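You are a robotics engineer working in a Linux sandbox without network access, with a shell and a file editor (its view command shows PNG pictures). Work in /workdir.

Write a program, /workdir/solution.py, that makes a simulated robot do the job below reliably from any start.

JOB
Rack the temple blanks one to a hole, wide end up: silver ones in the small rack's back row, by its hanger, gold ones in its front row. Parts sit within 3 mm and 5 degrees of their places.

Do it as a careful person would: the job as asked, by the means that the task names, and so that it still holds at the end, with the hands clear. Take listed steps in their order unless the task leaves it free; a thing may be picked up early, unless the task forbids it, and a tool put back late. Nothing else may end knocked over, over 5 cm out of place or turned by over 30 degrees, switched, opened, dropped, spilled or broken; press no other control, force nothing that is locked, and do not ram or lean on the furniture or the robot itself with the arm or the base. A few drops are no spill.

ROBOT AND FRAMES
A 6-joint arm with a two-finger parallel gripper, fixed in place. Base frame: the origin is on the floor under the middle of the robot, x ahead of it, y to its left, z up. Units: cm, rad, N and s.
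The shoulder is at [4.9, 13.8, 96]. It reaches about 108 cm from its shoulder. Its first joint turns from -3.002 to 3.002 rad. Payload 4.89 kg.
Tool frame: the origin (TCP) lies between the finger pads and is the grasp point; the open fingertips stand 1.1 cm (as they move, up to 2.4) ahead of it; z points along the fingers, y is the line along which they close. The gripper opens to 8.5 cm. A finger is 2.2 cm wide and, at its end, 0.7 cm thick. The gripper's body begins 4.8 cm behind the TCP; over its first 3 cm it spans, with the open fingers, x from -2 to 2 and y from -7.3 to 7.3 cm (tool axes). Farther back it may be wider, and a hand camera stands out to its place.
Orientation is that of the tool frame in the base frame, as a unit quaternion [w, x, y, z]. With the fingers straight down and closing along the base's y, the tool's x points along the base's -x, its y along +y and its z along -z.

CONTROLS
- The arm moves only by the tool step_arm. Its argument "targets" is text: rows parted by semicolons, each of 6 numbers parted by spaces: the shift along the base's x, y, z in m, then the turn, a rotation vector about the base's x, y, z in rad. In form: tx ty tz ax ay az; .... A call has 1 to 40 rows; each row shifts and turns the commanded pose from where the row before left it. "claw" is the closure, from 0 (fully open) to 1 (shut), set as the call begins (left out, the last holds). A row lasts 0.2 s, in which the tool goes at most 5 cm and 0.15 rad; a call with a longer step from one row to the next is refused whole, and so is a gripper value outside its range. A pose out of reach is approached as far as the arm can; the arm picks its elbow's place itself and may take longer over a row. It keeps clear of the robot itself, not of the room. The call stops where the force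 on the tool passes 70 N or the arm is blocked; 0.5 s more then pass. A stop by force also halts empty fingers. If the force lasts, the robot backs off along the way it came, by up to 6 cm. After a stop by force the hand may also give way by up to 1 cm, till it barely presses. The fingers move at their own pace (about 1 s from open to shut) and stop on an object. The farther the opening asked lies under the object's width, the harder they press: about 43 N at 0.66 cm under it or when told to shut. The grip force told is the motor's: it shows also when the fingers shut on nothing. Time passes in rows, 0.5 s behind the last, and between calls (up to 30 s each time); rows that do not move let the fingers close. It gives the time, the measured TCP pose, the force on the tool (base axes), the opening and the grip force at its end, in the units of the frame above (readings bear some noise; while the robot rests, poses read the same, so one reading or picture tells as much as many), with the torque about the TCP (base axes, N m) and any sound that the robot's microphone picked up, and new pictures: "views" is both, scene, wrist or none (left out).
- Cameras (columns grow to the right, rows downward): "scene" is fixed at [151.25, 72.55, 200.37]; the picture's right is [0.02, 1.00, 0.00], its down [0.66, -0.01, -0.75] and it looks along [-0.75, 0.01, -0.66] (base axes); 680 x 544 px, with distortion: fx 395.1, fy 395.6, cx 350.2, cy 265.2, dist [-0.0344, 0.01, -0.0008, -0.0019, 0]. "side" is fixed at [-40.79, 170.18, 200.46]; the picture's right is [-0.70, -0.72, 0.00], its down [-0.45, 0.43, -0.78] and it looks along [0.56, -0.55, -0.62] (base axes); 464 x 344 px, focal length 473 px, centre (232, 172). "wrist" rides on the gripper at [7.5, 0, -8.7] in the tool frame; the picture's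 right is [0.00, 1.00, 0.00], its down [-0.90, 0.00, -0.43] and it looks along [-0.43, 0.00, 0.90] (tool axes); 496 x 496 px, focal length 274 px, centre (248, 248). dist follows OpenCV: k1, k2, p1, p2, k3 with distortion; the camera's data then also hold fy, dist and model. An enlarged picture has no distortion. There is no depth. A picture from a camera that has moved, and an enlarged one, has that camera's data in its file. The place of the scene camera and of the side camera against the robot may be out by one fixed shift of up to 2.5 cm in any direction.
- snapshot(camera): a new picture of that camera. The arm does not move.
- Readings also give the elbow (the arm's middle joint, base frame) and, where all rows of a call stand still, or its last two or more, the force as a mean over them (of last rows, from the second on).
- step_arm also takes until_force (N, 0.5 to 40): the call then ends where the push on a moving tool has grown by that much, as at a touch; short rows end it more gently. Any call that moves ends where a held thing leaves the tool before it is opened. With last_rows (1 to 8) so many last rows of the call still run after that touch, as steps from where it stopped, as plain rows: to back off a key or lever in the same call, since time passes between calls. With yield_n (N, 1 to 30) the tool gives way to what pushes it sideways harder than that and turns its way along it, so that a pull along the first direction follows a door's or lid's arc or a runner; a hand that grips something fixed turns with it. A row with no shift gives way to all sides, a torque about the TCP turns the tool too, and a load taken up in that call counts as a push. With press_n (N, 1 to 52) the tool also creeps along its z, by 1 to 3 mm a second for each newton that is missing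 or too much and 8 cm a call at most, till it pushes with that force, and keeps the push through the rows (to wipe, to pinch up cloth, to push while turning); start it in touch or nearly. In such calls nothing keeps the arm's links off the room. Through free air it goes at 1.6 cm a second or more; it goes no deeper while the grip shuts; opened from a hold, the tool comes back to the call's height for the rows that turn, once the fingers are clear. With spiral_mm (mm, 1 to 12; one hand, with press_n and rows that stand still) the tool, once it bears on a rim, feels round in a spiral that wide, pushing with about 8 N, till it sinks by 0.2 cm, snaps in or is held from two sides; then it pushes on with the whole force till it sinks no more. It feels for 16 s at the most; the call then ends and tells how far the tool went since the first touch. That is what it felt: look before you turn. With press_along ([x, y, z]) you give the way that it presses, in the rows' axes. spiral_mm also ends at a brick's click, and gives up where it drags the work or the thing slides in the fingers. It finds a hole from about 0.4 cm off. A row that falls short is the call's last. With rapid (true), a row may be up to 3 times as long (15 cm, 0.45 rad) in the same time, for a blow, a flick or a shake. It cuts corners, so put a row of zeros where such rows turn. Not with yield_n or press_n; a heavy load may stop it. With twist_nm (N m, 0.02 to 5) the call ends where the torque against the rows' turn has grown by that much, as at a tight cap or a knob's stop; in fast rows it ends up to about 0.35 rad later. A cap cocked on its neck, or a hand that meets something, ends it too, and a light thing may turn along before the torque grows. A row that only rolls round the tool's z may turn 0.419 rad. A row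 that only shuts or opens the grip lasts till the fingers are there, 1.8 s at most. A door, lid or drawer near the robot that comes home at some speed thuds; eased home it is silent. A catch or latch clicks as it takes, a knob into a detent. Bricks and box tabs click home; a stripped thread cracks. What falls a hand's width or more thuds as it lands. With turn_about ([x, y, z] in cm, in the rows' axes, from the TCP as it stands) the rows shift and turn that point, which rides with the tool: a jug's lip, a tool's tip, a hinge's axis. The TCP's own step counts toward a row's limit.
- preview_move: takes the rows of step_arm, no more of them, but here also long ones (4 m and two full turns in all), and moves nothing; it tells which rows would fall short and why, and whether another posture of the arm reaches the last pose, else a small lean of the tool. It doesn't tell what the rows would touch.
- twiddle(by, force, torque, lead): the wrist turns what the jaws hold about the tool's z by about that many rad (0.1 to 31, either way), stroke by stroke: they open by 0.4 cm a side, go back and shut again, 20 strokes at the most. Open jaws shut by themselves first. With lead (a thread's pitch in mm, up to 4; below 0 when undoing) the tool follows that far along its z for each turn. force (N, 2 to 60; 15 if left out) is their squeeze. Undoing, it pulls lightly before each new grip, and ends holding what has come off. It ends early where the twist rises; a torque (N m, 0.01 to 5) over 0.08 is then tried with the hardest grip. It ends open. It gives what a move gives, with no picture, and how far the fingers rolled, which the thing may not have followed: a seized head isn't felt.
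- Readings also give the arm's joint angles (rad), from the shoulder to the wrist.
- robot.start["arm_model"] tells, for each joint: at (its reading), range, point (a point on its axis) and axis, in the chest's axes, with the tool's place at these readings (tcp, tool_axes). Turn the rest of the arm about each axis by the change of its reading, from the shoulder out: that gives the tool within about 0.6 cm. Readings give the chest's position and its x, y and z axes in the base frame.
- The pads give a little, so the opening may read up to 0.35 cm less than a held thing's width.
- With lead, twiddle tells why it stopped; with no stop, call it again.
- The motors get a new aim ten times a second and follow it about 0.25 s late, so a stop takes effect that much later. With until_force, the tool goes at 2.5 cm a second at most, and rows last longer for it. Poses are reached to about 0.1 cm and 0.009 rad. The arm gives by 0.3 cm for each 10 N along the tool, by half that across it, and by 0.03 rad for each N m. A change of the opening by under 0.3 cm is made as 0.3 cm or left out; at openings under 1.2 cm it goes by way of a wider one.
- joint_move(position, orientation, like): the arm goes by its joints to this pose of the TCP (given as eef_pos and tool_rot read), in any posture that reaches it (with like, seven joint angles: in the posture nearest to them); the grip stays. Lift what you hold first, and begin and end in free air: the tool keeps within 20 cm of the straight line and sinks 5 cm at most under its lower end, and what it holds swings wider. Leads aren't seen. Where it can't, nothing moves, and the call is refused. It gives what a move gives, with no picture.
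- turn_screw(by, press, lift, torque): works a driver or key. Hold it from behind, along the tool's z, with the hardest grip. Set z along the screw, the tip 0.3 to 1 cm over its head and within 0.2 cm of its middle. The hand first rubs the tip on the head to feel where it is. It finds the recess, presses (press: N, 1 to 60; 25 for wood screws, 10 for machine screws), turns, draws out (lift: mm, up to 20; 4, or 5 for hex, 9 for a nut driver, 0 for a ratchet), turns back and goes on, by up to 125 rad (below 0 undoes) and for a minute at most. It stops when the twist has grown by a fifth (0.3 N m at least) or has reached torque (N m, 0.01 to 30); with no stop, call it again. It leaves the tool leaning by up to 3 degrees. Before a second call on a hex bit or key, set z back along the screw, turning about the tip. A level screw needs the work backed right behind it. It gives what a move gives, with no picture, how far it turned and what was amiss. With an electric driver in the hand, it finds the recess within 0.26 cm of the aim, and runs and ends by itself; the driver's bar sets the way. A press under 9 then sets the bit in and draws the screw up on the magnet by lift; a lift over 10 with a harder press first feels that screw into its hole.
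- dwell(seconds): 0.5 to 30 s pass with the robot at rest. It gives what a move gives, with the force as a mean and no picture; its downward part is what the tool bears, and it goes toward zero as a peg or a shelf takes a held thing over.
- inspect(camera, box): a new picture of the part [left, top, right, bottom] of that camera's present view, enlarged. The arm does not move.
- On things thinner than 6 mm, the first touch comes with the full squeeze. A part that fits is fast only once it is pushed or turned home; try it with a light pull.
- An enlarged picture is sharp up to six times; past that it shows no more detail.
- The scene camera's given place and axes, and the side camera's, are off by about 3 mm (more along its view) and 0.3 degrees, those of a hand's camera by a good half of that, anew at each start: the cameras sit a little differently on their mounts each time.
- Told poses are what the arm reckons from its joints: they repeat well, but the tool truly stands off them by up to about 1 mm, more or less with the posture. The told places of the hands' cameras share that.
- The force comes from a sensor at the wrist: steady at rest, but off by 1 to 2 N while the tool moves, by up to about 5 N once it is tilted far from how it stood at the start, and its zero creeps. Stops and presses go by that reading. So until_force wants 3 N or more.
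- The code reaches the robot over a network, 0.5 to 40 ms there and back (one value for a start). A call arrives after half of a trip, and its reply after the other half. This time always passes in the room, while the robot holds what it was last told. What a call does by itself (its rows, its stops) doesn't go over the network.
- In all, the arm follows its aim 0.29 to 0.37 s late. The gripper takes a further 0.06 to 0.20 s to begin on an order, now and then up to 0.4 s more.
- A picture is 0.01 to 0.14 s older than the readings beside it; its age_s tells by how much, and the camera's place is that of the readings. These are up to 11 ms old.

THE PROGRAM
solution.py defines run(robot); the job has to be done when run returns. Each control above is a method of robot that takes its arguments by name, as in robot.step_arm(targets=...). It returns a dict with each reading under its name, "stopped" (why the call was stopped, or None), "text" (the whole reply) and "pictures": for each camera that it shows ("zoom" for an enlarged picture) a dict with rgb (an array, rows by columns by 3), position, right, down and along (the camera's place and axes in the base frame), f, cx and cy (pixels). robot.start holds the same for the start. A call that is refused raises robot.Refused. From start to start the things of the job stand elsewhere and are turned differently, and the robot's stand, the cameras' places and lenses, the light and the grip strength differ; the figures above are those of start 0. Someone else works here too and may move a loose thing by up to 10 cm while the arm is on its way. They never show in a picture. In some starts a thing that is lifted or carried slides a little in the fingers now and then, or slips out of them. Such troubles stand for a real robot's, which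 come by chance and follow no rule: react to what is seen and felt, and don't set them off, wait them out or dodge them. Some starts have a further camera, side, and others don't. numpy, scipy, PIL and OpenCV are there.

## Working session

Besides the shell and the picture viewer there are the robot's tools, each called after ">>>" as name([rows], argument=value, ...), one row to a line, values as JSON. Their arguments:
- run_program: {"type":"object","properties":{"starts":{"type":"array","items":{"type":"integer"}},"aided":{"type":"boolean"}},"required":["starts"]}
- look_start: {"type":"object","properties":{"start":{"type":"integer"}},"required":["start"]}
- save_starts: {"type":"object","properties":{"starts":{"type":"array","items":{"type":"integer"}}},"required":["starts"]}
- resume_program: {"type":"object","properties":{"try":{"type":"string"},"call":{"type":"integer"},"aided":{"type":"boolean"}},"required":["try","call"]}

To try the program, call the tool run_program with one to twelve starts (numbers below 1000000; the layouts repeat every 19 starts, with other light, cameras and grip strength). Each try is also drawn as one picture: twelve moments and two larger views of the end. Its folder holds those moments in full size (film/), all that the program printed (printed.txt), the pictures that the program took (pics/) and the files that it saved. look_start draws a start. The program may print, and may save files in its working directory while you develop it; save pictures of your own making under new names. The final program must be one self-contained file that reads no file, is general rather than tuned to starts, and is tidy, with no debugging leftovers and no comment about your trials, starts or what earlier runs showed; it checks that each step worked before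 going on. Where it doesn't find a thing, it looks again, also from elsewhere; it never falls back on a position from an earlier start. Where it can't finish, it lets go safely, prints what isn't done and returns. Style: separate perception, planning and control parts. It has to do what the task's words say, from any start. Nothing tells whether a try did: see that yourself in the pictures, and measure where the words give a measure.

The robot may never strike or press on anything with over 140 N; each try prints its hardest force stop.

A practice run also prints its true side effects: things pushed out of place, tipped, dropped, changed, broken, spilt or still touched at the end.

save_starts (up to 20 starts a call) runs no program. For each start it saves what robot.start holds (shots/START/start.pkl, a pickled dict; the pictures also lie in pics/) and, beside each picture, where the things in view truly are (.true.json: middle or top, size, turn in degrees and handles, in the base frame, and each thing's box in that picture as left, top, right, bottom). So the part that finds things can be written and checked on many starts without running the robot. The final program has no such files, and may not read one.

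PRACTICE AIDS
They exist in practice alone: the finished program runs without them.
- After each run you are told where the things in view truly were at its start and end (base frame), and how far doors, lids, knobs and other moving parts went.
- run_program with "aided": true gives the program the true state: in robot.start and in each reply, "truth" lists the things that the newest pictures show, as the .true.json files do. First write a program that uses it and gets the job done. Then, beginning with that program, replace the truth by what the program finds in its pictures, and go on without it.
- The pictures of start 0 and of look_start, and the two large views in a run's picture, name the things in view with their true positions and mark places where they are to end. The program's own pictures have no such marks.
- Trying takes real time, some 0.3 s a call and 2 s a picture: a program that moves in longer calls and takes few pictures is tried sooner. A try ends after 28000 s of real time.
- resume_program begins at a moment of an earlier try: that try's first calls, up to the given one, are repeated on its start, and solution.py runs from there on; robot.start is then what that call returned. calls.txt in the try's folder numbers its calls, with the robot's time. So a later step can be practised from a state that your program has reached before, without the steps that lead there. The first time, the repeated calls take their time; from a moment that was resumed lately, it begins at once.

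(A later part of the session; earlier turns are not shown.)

```bash
cd /workdir; cat src/c_see.py src/d_see.py
```

```text
def clear_of_fingers(view, points):
    """Whether the hand's camera shows the points, and beyond the wedge that the fingers hide."""
    right, down = np.moveaxis(view.slopes(points), -1, 0)
    return view.shows(points) & (down < 0.07 + np.maximum(np.abs(right) - 0.15, 0))


def spot_boards(view, bench):
    """Rough middles of the blue boards within the arm's reach, from a fixed camera."""
    grid = plane_grid(flat_pose([55, 0, bench + 1], 0), 55, 110, 2)
    reach = np.linalg.norm(grid[..., :2], axis=-1)
    blue = is_blue(view.colours(grid)) & view.shows(grid) & (reach > 40) & (reach < 110)
    density = cv2.GaussianBlur(blue.astype(np.float32), (0, 0), 8)
    spots = []
    while len(spots) < 2 and density.max() > 0.25:
        spots.append(grid.reshape(-1, 3)[density.argmax()])
        density[np.linalg.norm(grid - spots[-1], axis=-1) < 22] = 0
    return spots


def find_boards(view, centre, bench):
    """Poses of the boards that the hand's camera shows whole, but for a half turn."""
    per_cm = 8
    grid = plane_grid(flat_pose([*centre[:2], bench + BASE_HEIGHT / 2], 0), 30, 30, per_cm)
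    blue = (is_blue(view.colours(grid)) & view.shows(grid)).astype(np.uint8)
    blue = cv2.morphologyEx(blue, cv2.MORPH_OPEN, np.ones((5, 5), np.uint8))
    blue = cv2.morphologyEx(blue, cv2.MORPH_CLOSE, np.ones((13, 13), np.uint8))
    boards = []
    for contour in cv2.findContours(blue, cv2.RETR_EXTERNAL, cv2.CHAIN_APPROX_SIMPLE)[0]:
        (u, v), (w, h), degrees = cv2.minAreaRect(contour)
        half = np.array([max(w, h), min(w, h)]) / (2 * per_cm)
        if (np.abs(half - BOARD_HALF) < 0.9).all() and cv2.contourArea(contour) > 0.7 * w * h:
            middle = grid[0, 0] + [u / per_cm, v / per_cm, -BASE_HEIGHT / 2]
            boards.append(flat_pose(middle, np.radians(degrees + (90 if h > w else 0))))
    return boards


def blank_outline():
    """Points on the rim of a blank's upper face, and their outward directions."""
    rim = [(s, side * SHAFT_WIDTH * 0.48, 0, side) for s in np.linspace(-4.8, 3, 14) for side in (-1, 1)]
    rim += [(s, side * HEAD_WIDTH * 0.49, 0, side) for s in np.linspace(3.9, 4.95, 4) for side in (-1, 1)]
    rim += [(-HALF_LENGTH, t, -1, 0) for t in np.linspace(-0.06, 0.06, 4)]
    rim += [(HALF_LENGTH, t, 1, 0) for t in np.linspace(-0.2, 0.2, 4)]
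    rim = np.array(rim)
    return (np.column_stack([rim[:, :2], np.full(len(rim), 0.4 * THICKNESS)]),
            np.column_stack([rim[:, 2:], np.zeros(len(rim))]))


RIM, RIM_OUTWARD = blank_outline()
ENDS_SEEN_AHEAD = (0.1, 0.02)   # how far up a held blank's axis its rounded ends appear to be


def lustres(view, points):
    """How much points look like any metal, like gold and like silver; a step of 1 is a clear one."""
    r, g, b = np.moveaxis(np.log(view.colours(points) + 12.0), -1, 0)
    metal, yellow = 3 * r - 2 * g, np.maximum(r - b, 0)
    return np.stack([metal, yellow, metal - 2 * yellow], -1) / 0.4


def flanks(image, rows):
    """By how much each row of an image exceeds those on its two sides, from -1 to 1."""
    return np.tanh([image - np.roll(image, rows, 0), image - np.roll(image, -rows, 0)])


def thin_lines(view, area, half):
    """Middles and directions of shiny lines as wide as a shaft, the most distinct first."""
    per_cm = 10
    grid = plane_grid(area, half, half, per_cm)
    image, mask = lustres(view, grid), clear_of_fingers(view, grid).astype(np.float32)
    rows, columns = mask.shape
    side = int(np.hypot(rows, columns)) + 1
    best, best_angle = np.zeros_like(mask), np.zeros_like(mask)
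    for degrees in range(0, 180, 3):
        matrix = cv2.getRotationMatrix2D((columns / 2, rows / 2), degrees, 1.0)
        matrix[:, 2] += ((side - columns) / 2, (side - rows) / 2)
        turned = cv2.blur(cv2.warpAffine(image, matrix, (side, side), borderMode=cv2.BORDER_REPLICATE), (7, 3))
        ridge = np.maximum(flanks(turned, 5).min(0), 0) * cv2.warpAffine(mask, matrix, (side, side))[..., None]
        score = cv2.warpAffine(cv2.blur(ridge, (10 * per_cm, 3)).max(-1), matrix, (columns, rows),
                               flags=cv2.WARP_INVERSE_MAP | cv2.INTER_LINEAR)
        best_angle[score > best] = np.radians(degrees)
        best = np.maximum(best, score)
    peaks = np.argwhere((best == maximum_filter(best, 7)) & (best > 0.22))
    peaks = sorted(map(tuple, peaks), key=lambda peak: -best[peak])
    return [Pose(grid[peak], area.R @ turn(UP * best_angle[peak])) for peak in peaks]


def centre_line(view, line, aside):
    """The line, shifted and turned onto the middle of a shaft, and the lustre that shows that best."""
    per_cm, trials = 20, []
    for angle in np.radians(np.arange(-3, 3.1, 0.5)):
        pose = Pose(line.p, line.R @ turn(UP * angle))
        grid = plane_grid(pose, 4.5, 1.4, per_cm)
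        score = np.maximum(flanks(cv2.blur(lustres(view, grid), (7, 3)), 10).min(0), 0).mean(1)
        score = gaussian_filter1d(score, 2.0, axis=0) * (np.abs(pose.inner(grid[:, :1])[..., 1]) <= aside)
        row, kind = np.unravel_index(score.argmax(), score.shape)
        trials.append((score.max(), Pose(grid[row].mean(0), pose.R), kind))
    return max(trials, key=lambda trial: trial[0])[1:]


def trace_blank(view, line, aside, length_spread):
    """Where the tip and the wide end of a blank along a line appear; None if it isn't one."""
    line, kind = centre_line(view, line, aside)
    per_cm, middle = 20, 16
    grid = plane_grid(line, 10, middle / per_cm, per_cm)
    strip = cv2.blur(lustres(view, grid)[..., kind], (3, 3))
    sides = flanks(strip, 11)[:, middle] * view.shows(grid[middle])
    run = np.cumsum(sides.mean(0) - 0.3) / per_cm
    s = np.linspace(-10, 10, len(run))
    length, shift = s - s[:, None], (s + s[:, None]) / 2
    score = run - run[:, None] - ((length - 2 * HALF_LENGTH - 0.3) / length_spread) ** 2 - 0.05 * np.abs(shift)
    first, last = np.unravel_index(score.argmax(), score.shape)
    if not 7.5 < length[first, last] < 12.5 or np.mean(sides.min(0)[first:last] > 0.35) < 0.45:
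        return None
    half_level = np.maximum((strip[middle] + strip[[1, -2]].min(0)) / 2, strip[middle] - 1.5)
    filled = np.clip(2 * (strip - half_level) + 0.5, 0, 1)
    width = np.minimum(filled[middle - 11:middle].sum(0), filled[middle + 1:middle + 12].sum(0))
    ends = grid[middle, [first + 4, last - 3]]
    return ends if np.median(width[first + 6:first + 28]) < np.median(width[last - 28:last - 6]) else ends[::-1]


def between_ends(tip, top):
    axis = unit(top - tip)
    return flat_pose((tip + top) / 2, azimuth(axis), np.arcsin(axis[2]))


def as_long_as_a_blank(view, ends):
    """The pose on the lines of sight to two points, parallel to them, that has a blank's length."""
    sights = ends - view.camera.p
    return between_ends(*view.camera.p + sights * 2 * HALF_LENGTH / np.linalg.norm(ends[1] - ends[0]))


def fit_blank(views, pose, height_spread, pitch_spread=1e-3):
    """A lying blank's pose, fitted to its edges."""
    def outline(x):
        guess = flat_pose(x[:3], x[3], x[4])
        return guess.outer(RIM), RIM_OUTWARD @ guess.R.T

    start = [*pose.p, azimuth(pose.R[:, 0]), np.arcsin(pose.R[2, 0])]
    x, _ = fit_outline(views, outline, start, np.array([1, 1, height_spread, 0.1, pitch_spread]), (0.2, 0.16, 0.14))
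    return flat_pose(x[:3], x[3], x[4])


def shaft_contrast(view, poses):
    """How well the shaft of a blank at each of these poses stands out from its sides."""
    strips = [[s, t, 0] for t in (-0.55, -0.12, 0.12, 0.55) for s in np.linspace(-4.6, 4.6, 40)]
    left, *inner, right = np.moveaxis(lustres(view, np.array([p.outer(strips) for p in poses])).reshape(-1, 4, 40, 3), 1, 0)
    return np.maximum(np.tanh(np.minimum(inner[0] - left, inner[1] - right)), 0).mean(1).max(-1)


def refind_blank(views, pose, aside, height_spread, pitch_spread=1e-3):
    """A lying blank's pose, near the line of the given one, or None if the last view shows none there."""
    ends = trace_blank(views[-1], pose, aside, 0.5)
    return None if ends is None else fit_blank(views, between_ends(*ends), height_spread, pitch_spread)


def fit_in_depth(first, second, pose, heights):
    """The true pose of a blank that the first view shows at `pose`, by a second view; or None."""
    tips, tops = (np.array([first.at_height(end, z) for z in heights]) for end in along(pose, [-HALF_LENGTH, HALF_LENGTH]))
    excess = np.abs(np.linalg.norm(tips[:, None] - tops, axis=-1) - 2 * HALF_LENGTH)
    trials = [between_ends(tips[i], tops[j]) for i, j in np.argwhere(excess < 1.0)]
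    if not trials:
        return None
    score = shaft_contrast(second, trials) - 0.15 * excess[excess < 1.0]
    return refind_blank([first, second], trials[score.argmax()], 0.15, 0.5, 0.1)


def face_colours(view, pose):
    face = [[[s, t, THICKNESS / 3] for s in np.linspace(-4.6, 4.8, 40)] for t in (-0.1, 0, 0.1)]
    return view.colours(pose.outer(face)).reshape(-1, 3)


def metal_of(view, pose):
    """'gold' or 'silver' by a lying blank's colour; None for any other. A glare can hide the gold."""
    rgb = face_colours(view, pose)
    yellow, green = hues(rgb)
    if np.percentile(yellow, 70) > 0.33:
        yellowest = yellow >= np.percentile(yellow, 70)
        return "gold" if 0.1 < np.median(green[yellowest] / yellow[yellowest]) < 1.5 else None
    greener = np.median(green - np.maximum(yellow, 0) / 2)
    return "silver" if np.median(yellow) > -0.2 and greener < 0.06 and np.median(rgb) > 85 else None


def held_metal(view, pose):
    """The colour of a blank held upright, where no glare hides it."""
    return "gold" if np.percentile(hues(face_colours(view, pose))[0], 70) > 0.5 else "silver"


def find_blanks(view, area, half):
    """The blanks that lie in a square area, each taken to be level and as high as its length tells."""
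    blanks = []
    for line in thin_lines(view, area, half)[:70]:
        ends = None if seen_along(view, blanks, line) else trace_blank(view, line, 0.2, 3.5)
        if ends is None or not clear_of_fingers(view, ends + 0.3 * unit(ends - ends[::-1])).all():
            continue
        pose = as_long_as_a_blank(view, ends)
        colour = metal_of(view, pose)
        if colour and not seen_along(view, blanks, pose):
            blanks.append(Blank(pose, colour))
    return blanks


def seen_along(view, blanks, line):
    """Whether the view shows a line on one of the blanks."""
    points = along(line, [-2.0, 2.0])
    return any(within(np.array([view.at_height(p, blank.pose.p[2]) for p in points]), blank.pose, 10, 0.35).all()
               for blank in blanks)


def crossed(blank, blanks):
    """Whether another of the blanks touches or crosses this one, seen from above."""
    return any(within(axis_points(other.pose), blank.pose, HALF_LENGTH + 0.3, 0.8).any()
               for other in blanks if other is not blank)


def on_axis(pose, line):
    s, t, _ = pose.inner(line.p)
    return abs(s) < 7 and abs(t) < 0.6 and abs(pose.R[:, 0] @ line.R[:, 0]) > 0.97


def hole_map(view, plane, half_x, half_y, per_cm):
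    """How much each point of a plane looks like the middle of a hole in a dark plate."""
    grid = plane_grid(plane, half_x, half_y, per_cm)
    rgb = view.colours(grid)
    plate = cv2.medianBlur(rgb.astype(np.uint8), 2 * int(1.1 * per_cm) + 1).astype(np.float32)
    ratio = np.log((cv2.GaussianBlur(rgb, (0, 0), 0.7) + 8) / (plate + 8))
    unlike = np.minimum(np.linalg.norm(ratio, axis=2) / 0.35, 1)
    radius = np.hypot(*np.mgrid[-per_cm:per_cm + 1, -per_cm:per_cm + 1]) / per_cm
    inner, middle, outer = (np.clip((HOLE_RADIUS + k - radius) * per_cm + 0.5, 0, 1) for k in (-0.2, 0, 0.2))
    kernel = (middle - inner) / (middle - inner).sum() - (outer - middle) / (outer - middle).sum()
    return grid, cv2.filter2D(unlike, -1, kernel.astype(np.float32)) * view.shows(grid)


def match_holes(view, guess, reach, yaws, per_cm):
    """The rack's pose, within `reach` of the guess, at which most holes are seen."""
    grid, response = hole_map(view, guess, reach + 7, reach + 7, per_cm)
    response = cv2.blur(np.maximum(response, 0), (3, 3))
    margin, n = 7 * per_cm, len(response) - 14 * per_cm
    places = grid[margin:margin + n, margin:margin + n]
    preference = 1 + 0.03 * (np.linalg.norm(places - guess.p, axis=-1) < 0.6)
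    best_score, best_pose = 0.0, guess
    for yaw in yaws:
        corners = np.round(HOLES.reshape(-1, 3) @ turn(UP * yaw).T * per_cm).astype(int) + margin
        score = sum(response[v:v + n, u:u + n] for u, v, _ in corners) * preference
        if score.max() > best_score:
            best_score, best_pose = score.max(), Pose(places.reshape(-1, 3)[score.argmax()], guess.R @ turn(UP * yaw))
    return best_pose


def fit_rack(view, rack):
    """The rack's pose fitted to the holes of its top plate, or None if too few are seen."""
    per_cm, window = 25, 9
    for _ in range(3):
        grid, response = hole_map(view, rack, 7, 5, per_cm)
        holes, seen = [], []
        for hole in HOLES.reshape(-1, 3):
            u, v = np.round((hole[:2] + (7, 5)) * per_cm).astype(int) - window
            patch = response[v:v + 2 * window + 1, u:u + 2 * window + 1]
            j, k = np.unravel_index(patch.argmax(), patch.shape)
            if 0 < j < 2 * window and 0 < k < 2 * window and patch[j, k] > 0.25:
                fraction = [0.5 * (c - a) / (2 * b - a - c + 1e-9)
                            for a, b, c in (patch[j, k - 1:k + 2], patch[j - 1:j + 2, k])]
                holes.append(hole)
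                seen.append(grid[v + j, u + k] + rack.R[:, :2] @ fraction / per_cm)
        if len(holes) < 12:
            return None
        slopes, distance = view.slopes(np.array(seen)), np.linalg.norm(rack.p - view.camera.p)

        def errors(x):
            return (view.slopes(flat_pose(x[:3], x[3]).outer(holes)) - slopes).ravel() * distance / 0.02

        result = least_squares(errors, [*rack.p, azimuth(rack.R[:, 0])], loss="cauchy")
        rack = flat_pose(result.x[:3], result.x[3])
    return rack if (np.hypot(*result.fun.reshape(-1, 2).T) < 3).sum() >= 12 else None


def hanger_contrast(view, rack):
    """How much darker than their sides the braces and the rod are, for this pose of the rack."""
    contrast = []
    for start, end in (BRACES[1:3], BRACES[2:4], (BRACES[2], BRACES[2] + 8 * UP)):
        points = rack.outer(np.linspace(start, end, 12))
        aside = 0.8 * unit(np.cross(points[-1] - points[0], points - view.camera.p))
        left, middle, right = np.log(view.colours(np.array([points - aside, points, points + aside])) + 8).mean(-1)
        contrast.append(np.clip(np.minimum(left, right) - middle, 0, 0.5) * view.shows(points))
    return np.mean(contrast)


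def find_rack(view, centre, bench, reach):
    """The rack, turned any way, within `reach` of a point; its hanger tells back from front."""
    guess = flat_pose([*centre[:2], bench + PLATE_HEIGHT], 0)
    rough = match_holes(view, guess, reach, np.radians(np.arange(0, 360, 3)), 8)
    other = match_holes(view, Pose(rough.p, rough.R @ turn(UP * np.pi)), 2, [0.0], 8)
    rough = max((rough, other), key=lambda rack: hanger_contrast(view, rack))
    return fit_rack(view, rough) if hanger_contrast(view, rough) > 0.15 else None


def refind_rack(view, rack):
    """The rack at or near the place where it last stood."""
    return fit_rack(view, match_holes(view, rack, 12, np.radians([0, -2, 2, -4, 4]), 10))


def jumps_along(view, pose, s, calm):
    """How abruptly the colour changes along a blank, on the strip that is calmest over the `calm` part."""
    strips = view.colours(pose.outer([[[x, t, 0.0] for x in s] for t in np.linspace(-0.2, 0.2, 9)]))
    shade = gaussian_filter1d(np.log(cv2.blur(strips, (1, 3))[1:-1] + 40), 2.5, axis=1)
    jumps = np.pad(np.linalg.norm(shade[:, 12:] - shade[:, :-12], axis=2), ((0, 0), (6, 6)))
    return jumps[(jumps[:, calm] ** 2).sum(1).argmin()]


def first_peak(values, least):
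    """The index of the first peak over `least`; the last index if there is none."""
    peaks = np.flatnonzero((values[:-1] > least) & (values[:-1] >= values[1:]))
    return peaks[0] if len(peaks) else len(values) - 1


def held_ends(view, pose):
    """Where along a held blank's expected axis its tip and its wide end appear."""
    s = np.arange(6.5, -7.0, -0.02)
    shaft = s < NECK - 0.8
    jumps = jumps_along(view, pose, s, shaft & (s > -4.4))
    return s[first_peak(jumps * shaft, 0.15)], s[np.argmax(jumps * (s > NECK + 0.9))]


def fit_held(view, tool, grip):
    """The pose in the tool frame of a blank held by its wide end, which may have slid and turned."""
    pose = tool @ grip
    tip, top = along(pose, np.subtract(held_ends(view, pose), ENDS_SEEN_AHEAD))
    sight = unit(tip - view.camera.p)
    nearest = view.camera.p + sight * ((top - view.camera.p) @ sight)
    tip = nearest + sight * np.sqrt(max(4 * HALF_LENGTH ** 2 - np.sum((top - nearest) ** 2), 0))
    axis = unit(top - tip)
    return centred(tool.inverse() @ Pose((top + tip) / 2, axes_from(axis, unit(np.cross(axis, pose.R[:, 1])))))


def top_scores(view, axes, tops):
    """How much each point looks like the top of a standing blank; about 1 for a clear one.

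    It is seen from above and in front of its flat, as an even face under a glinting edge.
    """
    def shade(lengths, sides, depth):
        offsets = [[s, t, depth] for s in lengths for t in sides]
        return np.log(view.colours(tops[:, None] + offsets @ axes.T) + 20)

    across, down, face = (-0.22, 0, 0.22), np.linspace(-1.2, -0.3, 5), THICKNESS / 2
    edge = np.maximum(shade([0], across, 0.0), shade([0], across, 0.1))
    glint = np.clip(edge - shade([-0.35], across, face), 0, 0.5)[..., 0]
    sides = [np.linalg.norm(shade(down, [0.28 * k], face) - shade(down, [0.52 * k], face), axis=-1) for k in (-1, 1)]
    uneven = np.ptp(shade(down, (-0.28, 0.28), face)[..., 0], axis=1)
    return (glint.min(1) + glint.mean(1)) / 2 + 2 * np.minimum(sides, 0.3).mean((0, 2)) - np.minimum(uneven, 0.6)
```

```bash
cd /workdir; cat src/e_plan.py
```

```text
# ======================================================================================
# Planning
# ======================================================================================

JOINTS = [0, 1, 3, 4, 5, 6]     # the arm's six joints among the seven readings
NARROW, RELEASE = 1.5, 1.35     # openings: to pass between blanks, to let go in the rack
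ABOVE = 4.0                     # from where a lying blank is looked at and approached
HOVER = 1.8                     # of a carried blank's tip over the rack's plate
ROOM = 1.5                      # clearance kept on the way
SLACK = 0.2                     # clearance kept beside the fingertips
DEEP, SHALLOW = 0.8, 0.1        # how far the fingertips go under a shaft's middle
SLANTS = (0.3, 0.45, 0.6, 0.8, 1.0, 1.3)    # of a look from above: its reach over its height
LEAN = (-0.08, -0.45)           # a racked blank's tip and top, when its edge leans on the hole's rim
MOST_LEAN = (0.72, 0.5)         # of a racked blank's top: in all, and flatwise


class Arm:
    """The arm's kinematics, in the posture (elbow up, wrist unflipped) that it starts in."""

    def __init__(self, start):
        model = start["arm_model"]
        chest = Pose(np.array(start["chest position"]), np.array(start["chest axes"]).T)
        self.rest = np.array(model["at"])[JOINTS]
        self.points = chest.outer(np.array(model["point"])[JOINTS])
        self.axes = unit(np.array(model["axis"])[JOINTS]) @ chest.R.T
        self.skews = np.cross(np.eye(3), self.axes[:, None])
        self.rest_tool = chest @ Pose(np.array(model["tcp"]), np.array(model["tool_axes"]).T)
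        self.low, self.high = np.array(model["range"])[JOINTS].T + [[0.02], [-0.02]]
        self.low[2] = 0.28                      # not quite stretched
        self.low[4], self.high[4] = 0.3, 2.85   # away from the wrist's singular postures

    def chain(self, q):
        """The tool's pose, and a point on each joint's axis with its direction."""
        angles = (q - self.rest)[:, None, None]
        turns = np.eye(3) + np.sin(angles) * self.skews + (1 - np.cos(angles)) * self.skews @ self.skews
        R, p, points, axes = np.eye(3), np.zeros(3), [], []
        for point, axis, rotation in zip(self.points, self.axes, turns):
            points.append(R @ point + p)
            axes.append(R @ axis)
            R = R @ rotation
            p = points[-1] - R @ point
        return Pose(p, R) @ self.rest_tool, np.array(points), np.array(axes)

    def converge(self, pose, q):
        errors = [np.inf] * 3
        while len(errors) < 33:
            tool, points, axes = self.chain(q)
            error = np.concatenate([pose.p - tool.p, 30 * turn_between(tool.R, pose.R)])
            errors.append(np.linalg.norm(error))
            if errors[-1] < 0.02:
                return q
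            if errors[-1] > 0.97 * errors[-4]:
                break
            jacobian = np.vstack([np.cross(axes, tool.p - points).T, 30 * axes.T])
            step = jacobian.T @ np.linalg.solve(jacobian @ jacobian.T + 0.3 * np.eye(6), error)
            q = q + step * min(1.0, 0.4 / np.abs(step).max())
            q[2] = max(q[2], 0.2)
        return None

    def solve(self, pose, near=None):
        """Joint angles for a pose, continuing from `near` if given; None if out of reach."""
        if near is None:
            seed = self.rest + np.eye(6)[0] * (azimuth(pose.p) - azimuth(self.rest_tool.p))
            seeds = [np.append(seed[:5], roll) for roll in np.arange(-2, 2) * np.pi / 2]
            q = self.converge(pose, max(seeds, key=lambda s: np.sum(self.chain(s)[0].R * pose.R)))
            if q is not None:
                q[5] = (q[5] + np.pi) % (2 * np.pi) - np.pi
        else:
            q = self.converge(pose, near)
        spare = 0.05 if near is None else 0.0
        return q if q is not None and (q >= self.low + spare).all() and (q <= self.high - spare).all() else None

    def link_beads(self, q):
        """Spheres round the forearm and the wrist, whose housings stand out beyond the joints."""
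        _, points, axes = self.chain(q)
        second, third = points[4:]
        crossing = third - axes[5] * ((third - second) @ axes[5])
        joints = [*points[2:5], crossing, crossing + 12 * axes[5]]
        return np.vstack([beads(a - 2.5 * unit(b - a), b + 2.5 * unit(b - a), 4.4) for a, b in zip(joints, joints[1:])])


def beads(start, end, radius):
    """A capsule as a row of spheres: x, y, z and radius."""
    count = int(np.linalg.norm(np.subtract(end, start)) / (0.6 * radius)) + 2
    return np.column_stack([np.linspace(start, end, count), np.full(count, radius)])


def placed(pose, spheres):
    return np.column_stack([pose.outer(spheres[:, :3]), spheres[:, 3]])


def hand_beads(opening):
    """Spheres in the tool frame: those of the fingertips, and those of the rest of the hand."""
    h, back = opening / 2, (TIPS_SHUT - TIPS_OPEN) * (opening / FULL_OPENING) ** 2
    knuckle = 5.6 + 0.25 * h
    tips = [beads([x, h + 0.35, -1.0 - back], [x, h + 0.35, 2.04 - back], 0.35) for x in (-0.75, 0, 0.75)]
    tips.append(beads([0, h + 0.75, -1.5 - back], [0, h + 0.75, 1.1 - back], 0.7))
    links = [beads([0, h + 1.0, -1.2 - back], [0, h + 2.55, -2.65 - back], 0.85),
             beads([0, h + 2.55, -2.9 - back], [0, knuckle - 0.3, -6.5], 1.1),
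             beads([0, knuckle - 0.3, -6.5], [0, 3, -8.35], 1.1)]
    links += [beads([x, h + 0.7, -2.3 - back], [x, 1.3, -7.5], 1.0) for x in (-1, 1)]
    body = [beads([8.2, 0, -10.3], [8.2, 0, -10.3], 2.2), beads([4, 0, -12], [8, 0, -11], 1.2),
            beads([-4, 0, -9.6], [-4, 0, -10.4], 2.6)]
    mirror = np.array([1, -1, 1, 1])
    return np.vstack(tips + [b * mirror for b in tips]), np.vstack(links + [b * mirror for b in links] + body)


FINGERTIPS = np.array(list(itertools.product(
    np.linspace(-PAD_HALF_WIDTH, PAD_HALF_WIDTH, 7), np.outer((-1, 1), (0.25, 0.75, 1.1, 1.45)).ravel(),
    TIPS_SHUT - np.array([0, 0.7, 1.4]))))      # the space that they sweep in shutting from NARROW
SHUT_FINGERTIPS = FINGERTIPS * [1, 0.48, 1]


def box_gap(spheres, pose, low, high):
    local = pose.inner(spheres[:, :3])
    beyond = np.maximum(np.array(low) - local, local - np.array(high))
    distance = np.linalg.norm(np.maximum(beyond, 0), axis=1) + np.minimum(beyond.max(1), 0)
    return (distance - spheres[:, 3]).min()


def rod_gap(spheres, starts, ends, radius):
    offsets, spans = spheres[:, None, :3] - starts, ends - starts
    t = np.clip((offsets * spans).sum(-1) / (spans * spans).sum(-1), 0, 1)
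    return (np.linalg.norm(offsets - t[..., None] * spans, axis=-1) - spheres[:, 3:]).min() - radius


class Cell:
    """What is known of the workplace."""

    def __init__(self):
        self.bench = BENCH_GUESS
        self.rack = None
        self.boards = []
        self.lying = []                         # blanks still to be racked
        self.filled = {}                        # (row, place) of each racked blank: its swing

    def hole(self, slot):
        return self.rack.outer(HOLES[slot])

    def rack_gap(self, spheres, top=0.2):
        """The clearance to the rack, whose top plate is taken to end at `top`."""
        if self.rack is None:
            return (spheres[:, 2] - spheres[:, 3]).min() - (self.bench + PLATE_HEIGHT + HANGER[:, 2].max())
        hanger, braces = self.rack.outer(HANGER), self.rack.outer(BRACES)
        return min(box_gap(spheres, self.rack, [*-PLATE_HALF, -PLATE_HEIGHT], [*PLATE_HALF, top]),
                   box_gap(spheres, self.rack, [-7.6, -6.2, -PLATE_HEIGHT], [7.6, 7.4, 1.2 - PLATE_HEIGHT]),
                   rod_gap(spheres, hanger[:-1], hanger[1:], 0.38), rod_gap(spheres, braces[:-1], braces[1:], 0.25))

    def racked_gap(self, spheres):
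        feet = np.array([self.hole(slot) for slot in self.filled])
        return rod_gap(spheres, feet, feet + UP * (STANDING - 0.4), 0.5) if self.filled else np.inf

    def low_gap(self, spheres):
        """The clearance to the bench, the boards with the blanks on them, and the racked blanks."""
        return min((spheres[:, 2] - spheres[:, 3]).min() - self.bench, self.racked_gap(spheres),
                   *(box_gap(spheres, board, [*-BOARD_HALF, 0], [*BOARD_HALF, RIB_HEIGHT + THICKNESS])
                     for board in self.boards))

    def floor(self, point):
        """The height of the flat surface under a point."""
        if within(point, self.rack, *PLATE_HALF) and point[2] > self.rack.p[2] - 1.5:
            return self.rack.p[2]
        return self.bench + BASE_HEIGHT * any(within(point, board, *BOARD_HALF - 0.5) for board in self.boards)

    def obstructs(self, points, besides):
        """Whether any point is in the bench, a board or a lying blank besides the given one."""
        blocks = [(board, *BOARD_HALF, BASE_HEIGHT) for board in self.boards]
        blocks += [(board.moved(board.R[:, 1] * y), BOARD_HALF[0], RIB_HALF_WIDTH, RIB_HEIGHT)
                   for board in self.boards for y in RIBS]
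        for pose in (blank.pose for blank in self.lying if blank is not besides):
            blocks += [(pose, HALF_LENGTH, SHAFT_WIDTH / 2, THICKNESS / 2),
                       (Pose(along(pose, (HALF_LENGTH + NECK) / 2), pose.R), (HALF_LENGTH - NECK) / 2,
                        HEAD_WIDTH / 2, THICKNESS / 2)]
        return points[:, 2].min() < self.bench or any(
            within(points, pose, x + SLACK, y + SLACK, top).any() for pose, x, y, top in blocks)

    def missing(self):
        return len(ROW_OF) * HOLES.shape[1] - len(self.filled) - len(self.lying)

    def room(self, points, besides):
        """How far, level-wise, each point is from the lying blanks besides the given one."""
        others = [np.full((1, 3), 1e3)] + [axis_points(blank.pose) for blank in self.lying if blank is not besides]
        return np.linalg.norm((points[:, None] - np.vstack(others))[..., :2], axis=-1).min(1)

    def covered(self, blank):
        """Whether another blank lies across it."""
        for other in self.lying:
            points = axis_points(other.pose)
            crossing = points[within(points, blank.pose, HALF_LENGTH, SHAFT_WIDTH)]
            if other is not blank and len(crossing) and blank.pose.inner(crossing)[:, 2].mean() > 0.1:
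                return True
        return False

    def lane(self, board, x, angle):
        """The pose of a blank laid across a board's ribs."""
        return board @ flat_pose([x, np.mean(RIBS), ON_RIBS], angle) @ flat_pose([-BETWEEN_RIBS, 0, 0], 0)

    def on_ribs(self, pose):
        """Whether a blank at this pose lies level and squarely across the ribs of a board."""
        between = along(pose, BETWEEN_RIBS)
        level_there = np.abs(along(pose, [-HALF_LENGTH, HALF_LENGTH])[:, 2] - self.bench - ON_RIBS).max() < 0.2
        return level_there and any(
            within(between, board.moved(board.R[:, 1] * np.mean(RIBS)), BOARD_HALF[0] - 0.7, 0.8)
            and abs(pose.R[:, 0] @ board.R[:, 0]) < 0.3 for board in self.boards)

    def lets_slide(self, blank, shift):
        """Whether a blank can be shifted without meeting anything or nearing the bench's edge."""
        now = axis_points(blank.pose)
        swept = np.vstack([now + t * unit(shift) for t in np.arange(0.8, np.linalg.norm(shift) + 0.3, 0.3)])
        before, after = (self.rack_gap(np.column_stack([p, np.zeros(len(p))]), -0.3) for p in (now, swept))
        return (not self.obstructs(swept + 0.1 * UP, blank) and after > min(before, 0.3) - 0.05
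                and self.exposure(swept).max() <= max(self.exposure(now).max(), 2.0))

    def exposure(self, points):
        """How bad a fall would be from each point: onto the rack, or nearer to the bench's edge."""
        front = min([self.rack.inner(corners(board, *BOARD_HALF))[:, 1].min() for board in self.boards] + [-14])
        return 2.0 * within(points, self.rack, 9, 6.5) + np.maximum(front - self.rack.inner(points)[:, 1], 0)


def grip_pose(lean, s, sink):
    """A blank's pose in the tool frame, its tip on the camera's side and `lean` ahead.

    The tool's axis meets it at `s`; the fingertips' lowest corners go `sink` beyond its middle.
    """
    cos, sin = np.cos(lean), np.sin(lean)
    axes = axes_from(np.array([-cos, 0, -sin]), np.array([sin, 0, -cos]))
    depth = (sink - PAD_HALF_WIDTH * abs(sin)) / cos
    return Pose(np.array([0, 0, TIPS_SHUT - depth]) - s * axes[:, 0], axes)


HEAD_GRIPS = [grip_pose(lean, 4.7, 0.92) for lean in np.radians((25, 28, 22, 31, 19, 35))]


def shaft_grip(lean, s, sink, flip):
    """A grip at `s` on the shaft; with a flip of half a turn the wide end is on the camera's side."""
    return grip_pose(lean, 0.0, sink) @ flat_pose([0, 0, 0], flip) @ flat_pose([-s, 0, 0], 0)


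# Fingers that stand square on a surface ride over a blank that lies on it, so each of these leans.
SHAFT_GRIPS = [(shaft_grip(lean, s, sink, flip), sink == SHALLOW) for sink, s, lean, flip in itertools.product(
    (DEEP, SHALLOW), (-0.4, 0.8, -2.0, 1.9, -3.4), np.radians((-12, 12, -20, 20, -30, 30, -40, 40)), (0, np.pi))]


def stands_well(lean):
    return (np.linalg.norm(lean, axis=-1) < MOST_LEAN[0]) & (np.abs(lean[..., 1]) < MOST_LEAN[1])


def lifted(tool, height):
    """The tool's pose higher up, but in the plane between its fingers."""
    across = tool.R[:, 1]
    return tool.moved(height * unit(UP - across * across[2]))


def rolled(pose, angle):
    return Pose(pose.p, pose.R @ turn([angle, 0.0, 0.0]))


@dataclass(frozen=True)
class Take:
    """A way to take a lying blank; the hand may come from its side (`roll`) or off centre (`aside`)."""
    grip: Pose
    width: float
    roll: float = 0.0
    aside: float = 0.0
    shallow: bool = False

    def tool(self, pose):
        return rolled(pose, self.roll) @ self.grip.moved([0, self.aside, 0]).inverse()


@dataclass(frozen=True)
class Racking:
    """A way to put a blank into a slot: its flat is turned by `swing` from the rack's front."""
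    slot: tuple
    grip: Pose
    swing: float
    standoff: float


def looking(place, target, forward):
    """The tool's pose that puts its camera at `place`, with the fingers towards `forward`."""
    along = unit(target - place)
    down = unit(forward - along * (forward @ along))
    axes = axes_from(np.cross(down, along), along) @ CAMERA_AXES.T
    return Pose(place - axes @ CAMERA_PLACE, axes)


class Planner:
    def __init__(self, arm, cell):
        self.arm, self.cell = arm, cell
        self.failed = []                        # tool poses that couldn't be reached or were of no use

    def tried(self, tool):
        return any(np.allclose(tool.p, pose.p, atol=0.3) and np.allclose(tool.R, pose.R, atol=0.04)
                   for pose in self.failed)

    def gap(self, pose, q, shape):
        """The clearance of the whole arm; `shape` holds the spheres that ride with the tool."""
        spheres = np.vstack([placed(pose, shape), self.arm.link_beads(q)])
        return min(self.cell.rack_gap(spheres), self.cell.low_gap(spheres))

    @staticmethod
    def shape(opening, grip=None):
        held = [] if grip is None else [placed(grip, beads([-4.8, 0, 0], [4.8, 0, 0], 0.4))]
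        return np.vstack([*hand_beads(opening), *held])

    def work_margin(self, poses, opening):
        """How well the arm fits at poses in which the fingertips are at work; below 0 it doesn't."""
        tips, rest = hand_beads(opening)
        q, margin = None, np.inf
        for pose in poses:
            q = self.arm.solve(pose, q)
            if q is None:
                return -np.inf
            links = self.arm.link_beads(q)
            margin = min(margin, self.cell.rack_gap(placed(pose, tips), -0.3) - 0.2,
                         self.cell.rack_gap(placed(pose, rest)) - 0.6, self.cell.low_gap(placed(pose, rest)) - 0.3,
                         self.cell.rack_gap(links) - ROOM, self.cell.low_gap(links) - ROOM)
        return margin

    def leg(self, start, end, shape, need):
        """Poses from one set of joint angles to another with the TCP on a line; None if not clear."""
        a, b = self.arm.chain(start)[0], self.arm.chain(end)[0]
        count = int(max(np.linalg.norm(b.p - a.p) / 2.0, np.abs(end - start).max() / 0.1)) + 1
        poses = []
        for t in np.arange(1, count + 1) / count:
            guide = start + t * (end - start)
            pose = Pose(a.p + t * (b.p - a.p), self.arm.chain(guide)[0].R)
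            q = self.arm.solve(pose, guide)
            if q is None or self.gap(pose, q, shape) < need:
                return None
            poses.append(pose)
        return poses

    def route(self, q, goal, opening, grip=None):
        """The shortest clear way to a pose, as legs of poses, with up to two stops between."""
        shape, here, end = self.shape(opening, grip), self.arm.chain(q)[0], self.arm.solve(goal)
        if end is None:
            return None
        need = min(ROOM, self.gap(here, q, shape) - 0.1, self.gap(goal, end, shape) - 0.1)
        retreats = [(0, 4), (4, 1), (4, 7), (9, 3), (9, 12), (15, 7), (15, 20), (24, 14), (24, 28)]

        def stops(pose, joints):
            poses = [pose.moved(UP * up - level(pose.p) * back) for back, up in retreats]
            options = [(pose, joints)] + [(p, self.arm.solve(p, joints)) for p in poses]
            return [(p, j) for p, j in options if j is not None and (j is joints or self.gap(p, j, shape) >= need)]

        first, last, legs = stops(here, q), stops(goal, end), {}

        def cost(pair):
            bends = [(pose @ grip if grip else pose).p for pose in (here, first[pair[0]][0], last[pair[1]][0], goal)]
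            total = 3 * np.count_nonzero(pair)
            for a, b in zip(bends, bends[1:]):
                total += np.linalg.norm(b - a) * (1 + (self.cell.exposure(np.linspace(a, b, 20)).mean() if grip else 0))
            return total

        for i, j in sorted(itertools.product(range(len(first)), range(len(last))), key=cost):
            joints = [q] + [first[i][1]] * (i > 0) + [last[j][1]] * (j > 0) + [end]
            way = []
            for a, b in zip(joints, joints[1:]):
                key = (a.tobytes(), b.tobytes())
                if key not in legs:
                    legs[key] = self.leg(a, b, shape, need)
                if legs[key] is None:
                    break
                way.append(legs[key])
            else:
                return way[:-1] + [way[-1][:-1] + [goal]]
        return None

    def viewpoint(self, target, forward, opening, heights, slants=SLANTS):
        """A pose that shows a point from above and in front, ahead of the fingers; or None."""
        shape = self.shape(opening)
        for slant, height in itertools.product(slants, heights):
            place = target + height * (UP - slant * forward)
            pose = looking(place, place + turn(np.cross(forward, UP) * 0.25) @ (target - place), forward)
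            q = self.arm.solve(pose)
            if q is not None and self.gap(pose, q, shape) > ROOM and not self.tried(pose):
                return pose
        return None

    def upright(self, slot, swing):
        forward = self.cell.rack.R @ np.array([np.sin(swing), np.cos(swing), 0.0])
        return Pose(self.cell.hole(slot) + UP * (HALF_LENGTH - HOLE_DEPTH), axes_from(UP, -forward))

    def seat(self, slot, swing):
        """Where a blank is let go. It can't stand free, and edgewise it has the least way to fall."""
        return leaning(self.upright(slot, swing), (LEAN[0], 0), (LEAN[1], 0))

    def unclaimed(self, tops, besides):
        """Those of the points that are not at the top of a racked blank besides the given one."""
        for slot, swing in self.cell.filled.items():
            if slot != besides:
                tops = tops[np.linalg.norm(tops - along(self.seat(slot, swing), HALF_LENGTH), axis=1) > 0.7]
        return tops

    def hover(self, racking):
        """The tool's pose from which the held blank and the rack are looked at."""
        seat = self.seat(racking.slot, racking.swing)
        return (seat @ racking.grip.inverse()).moved(UP * (HOLE_DEPTH + HOVER) + seat.R[:, 2] * racking.standoff)

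    def racking(self, slot, grip):
        """How a blank so held can go into a slot, or None.

        The hand comes slantwise from the row's empty end, so that its fingers end short of the
        neighbour.
        """
        swings = (50, 46, 42) if slot[0] == ROW_OF["silver"] else (55, 50, 46, 60, 42)
        for swing in np.radians(swings):
            seat = self.seat(slot, swing)
            low = seat @ grip.inverse()
            poses = [low.moved(UP * (HOLE_DEPTH + HOVER)), low.moved(UP * 3.5), low, low.moved(seat.R[:, 2] * 2.5)]
            if self.work_margin(poses, RELEASE) < 0:
                continue
            for standoff in (6.0, 3.0, 0.0):
                racking = Racking(slot, grip, swing, standoff)
                hover = self.hover(racking)
                q = self.arm.solve(hover)
                if q is not None and self.gap(hover, q, self.shape(HEAD_WIDTH, grip)) > 0.7 and not self.tried(hover):
                    return racking
        return None

    def rackings(self, slot):
        """The ways into a slot, one for each lean of a grip on the wide end."""
        return [way for way in (self.racking(slot, grip) for grip in HEAD_GRIPS) if way]

    def extraction(self, pose):
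        """A grip on the wide end of a standing blank with which the hand can draw it out, or None."""
        for grip in HEAD_GRIPS:
            tool = pose @ grip.inverse()
            poses = [tool.moved(pose.R[:, 2] * 3 + UP), tool, tool.moved(UP * (HOLE_DEPTH + HOVER))]
            fingers = placed(tool, hand_beads(NARROW)[0])
            if self.work_margin(poses, NARROW) >= 0 and self.cell.racked_gap(fingers) > -0.5 and not self.tried(poses[0]):
                return grip
        return None

    def admits(self, poses, fingertips, opening, blank):
        """Whether the hand can go through these poses and touch nothing but a blank."""
        points = np.vstack([pose.outer(fingertips) for pose in poses[1:]])
        return (not self.cell.obstructs(points, blank) and not self.tried(poses[0])
                and self.cell.racked_gap(np.column_stack([points, np.full(len(points), 0.6)])) > 0
                and self.work_margin(poses, opening) >= 0)

    def fits(self, tool, blank):
        """Whether the hand can come down to this pose round a blank."""
        return self.admits([lifted(tool, ABOVE), tool], FINGERTIPS, NARROW, blank)

    def direct(self, pose, rackings, blank):
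        """The first racking whose grip also takes a blank lying at this pose, or None."""
        return next((way for way in rackings if self.fits(pose @ way.grip.inverse(), blank)), None)

    def lanes(self, blank):
        """The free poses across the ribs of the boards, the squarest first."""
        options = itertools.product((0, 7, -7, 12, -12), self.cell.boards, (90, -90), range(-10, 11))
        lanes = [self.cell.lane(board, x, np.radians(side + skew)) for skew, board, side, x in options]
        return [lane for lane in lanes if self.cell.room(along(lane, np.linspace(-6.5, 6.5, 14)), blank).min() > 2.1]

    def places(self, rackings, blank):
        """Free lanes, the nearest first; where there are rackings, those from which one is possible."""
        places = []
        for lane in self.lanes(blank):
            known = any(np.linalg.norm(lane.p - place.p) < 2.5 and lane.R[:, 0] @ place.R[:, 0] > 0 for place in places)
            if not known and (not rackings or self.direct(lane, rackings, blank)):
                places.append(lane)
        return sorted(places, key=lambda place: np.linalg.norm(place.p - blank.pose.p))

    def place_for(self, grip, places, blank):
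        return next((place for place in places if self.fits(place @ grip.inverse(), blank)), None)

    def staging(self, blank, places):
        """How to take a blank by its shaft, and at which of the places to lay it; or None."""
        grips = SHAFT_GRIPS
        for roll, aside in ((0, 0), (0, 0.3), (0, -0.3), (0.2, 0), (-0.2, 0), (0.4, 0), (-0.4, 0)):
            for take in [Take(grip, SHAFT_WIDTH, roll, aside, shallow) for grip, shallow in grips]:
                if self.fits(take.tool(blank.pose), blank):
                    place = self.place_for(take.grip, places, blank)
                    if place:
                        return take, place
                    grips = [(grip, shallow) for grip, shallow in grips if grip is not take.grip]
        return None

    def shove_pose(self, blank, shift):
        """A pose for the shut fingertips behind a blank or else on it, to shift it sideways; or None."""
        away = unit(shift)
        down = axes_from(level(blank.pose.R[:, 0]), -UP)
        tilts = [0 * UP] + [lean * axis for lean in np.radians((20, 35, 50)) for axis in (np.cross(UP, away), away, -away)]
        for behind, s, tilt, quarters in itertools.product((True, False), (0.4, -1.8, 2.4), tilts, range(4)):
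            axes = turn(tilt) @ down @ turn(UP * quarters * np.pi / 2)
            points = SHUT_FINGERTIPS @ axes.T
            lowest = points[points[:, 2] < points[:, 2].min() + 0.01]
            reach = lowest @ away - (lowest @ away).mean()
            offset = (-reach.max() - 0.65, -SHALLOW) if behind else (reach.max() - 0.1, THICKNESS / 2)
            tool = Pose(along(blank.pose, s) - lowest.mean(0) + offset[0] * away + offset[1] * UP, axes)
            poses = [tool.moved(UP * ABOVE)] + [tool.moved(t * shift) for t in (0, 0.5, 1)]
            if self.admits(poses, SHUT_FINGERTIPS, 0.0, blank):
                return tool, behind
        return None

    def shove(self, blanks, to_take):
        """How to shift one of the blanks, if `to_take` then to where it can be taken; or None."""
        for distance, blank, side in itertools.product((1.5, 2.5, 4.0, 6.0), blanks, (-1, 1)):
            shift = side * distance * level(blank.pose.R[:, 1])
            tools = (blank.pose.moved(shift) @ grip.inverse() for grip, _ in SHAFT_GRIPS)
            if self.cell.lets_slide(blank, shift) and (not to_take or any(self.fits(tool, blank) for tool in tools)):
                way = self.shove_pose(blank, shift)
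                if way:
                    return (*way, shift)
        return None

    def crowd(self, blanks):
        """The blanks that lie close to any of these, and these themselves."""
        points = np.vstack([axis_points(blank.pose) for blank in blanks])
        return [other for other in self.cell.lying if within(points, other.pose, HALF_LENGTH + 1.5, 2.0).any()]
```

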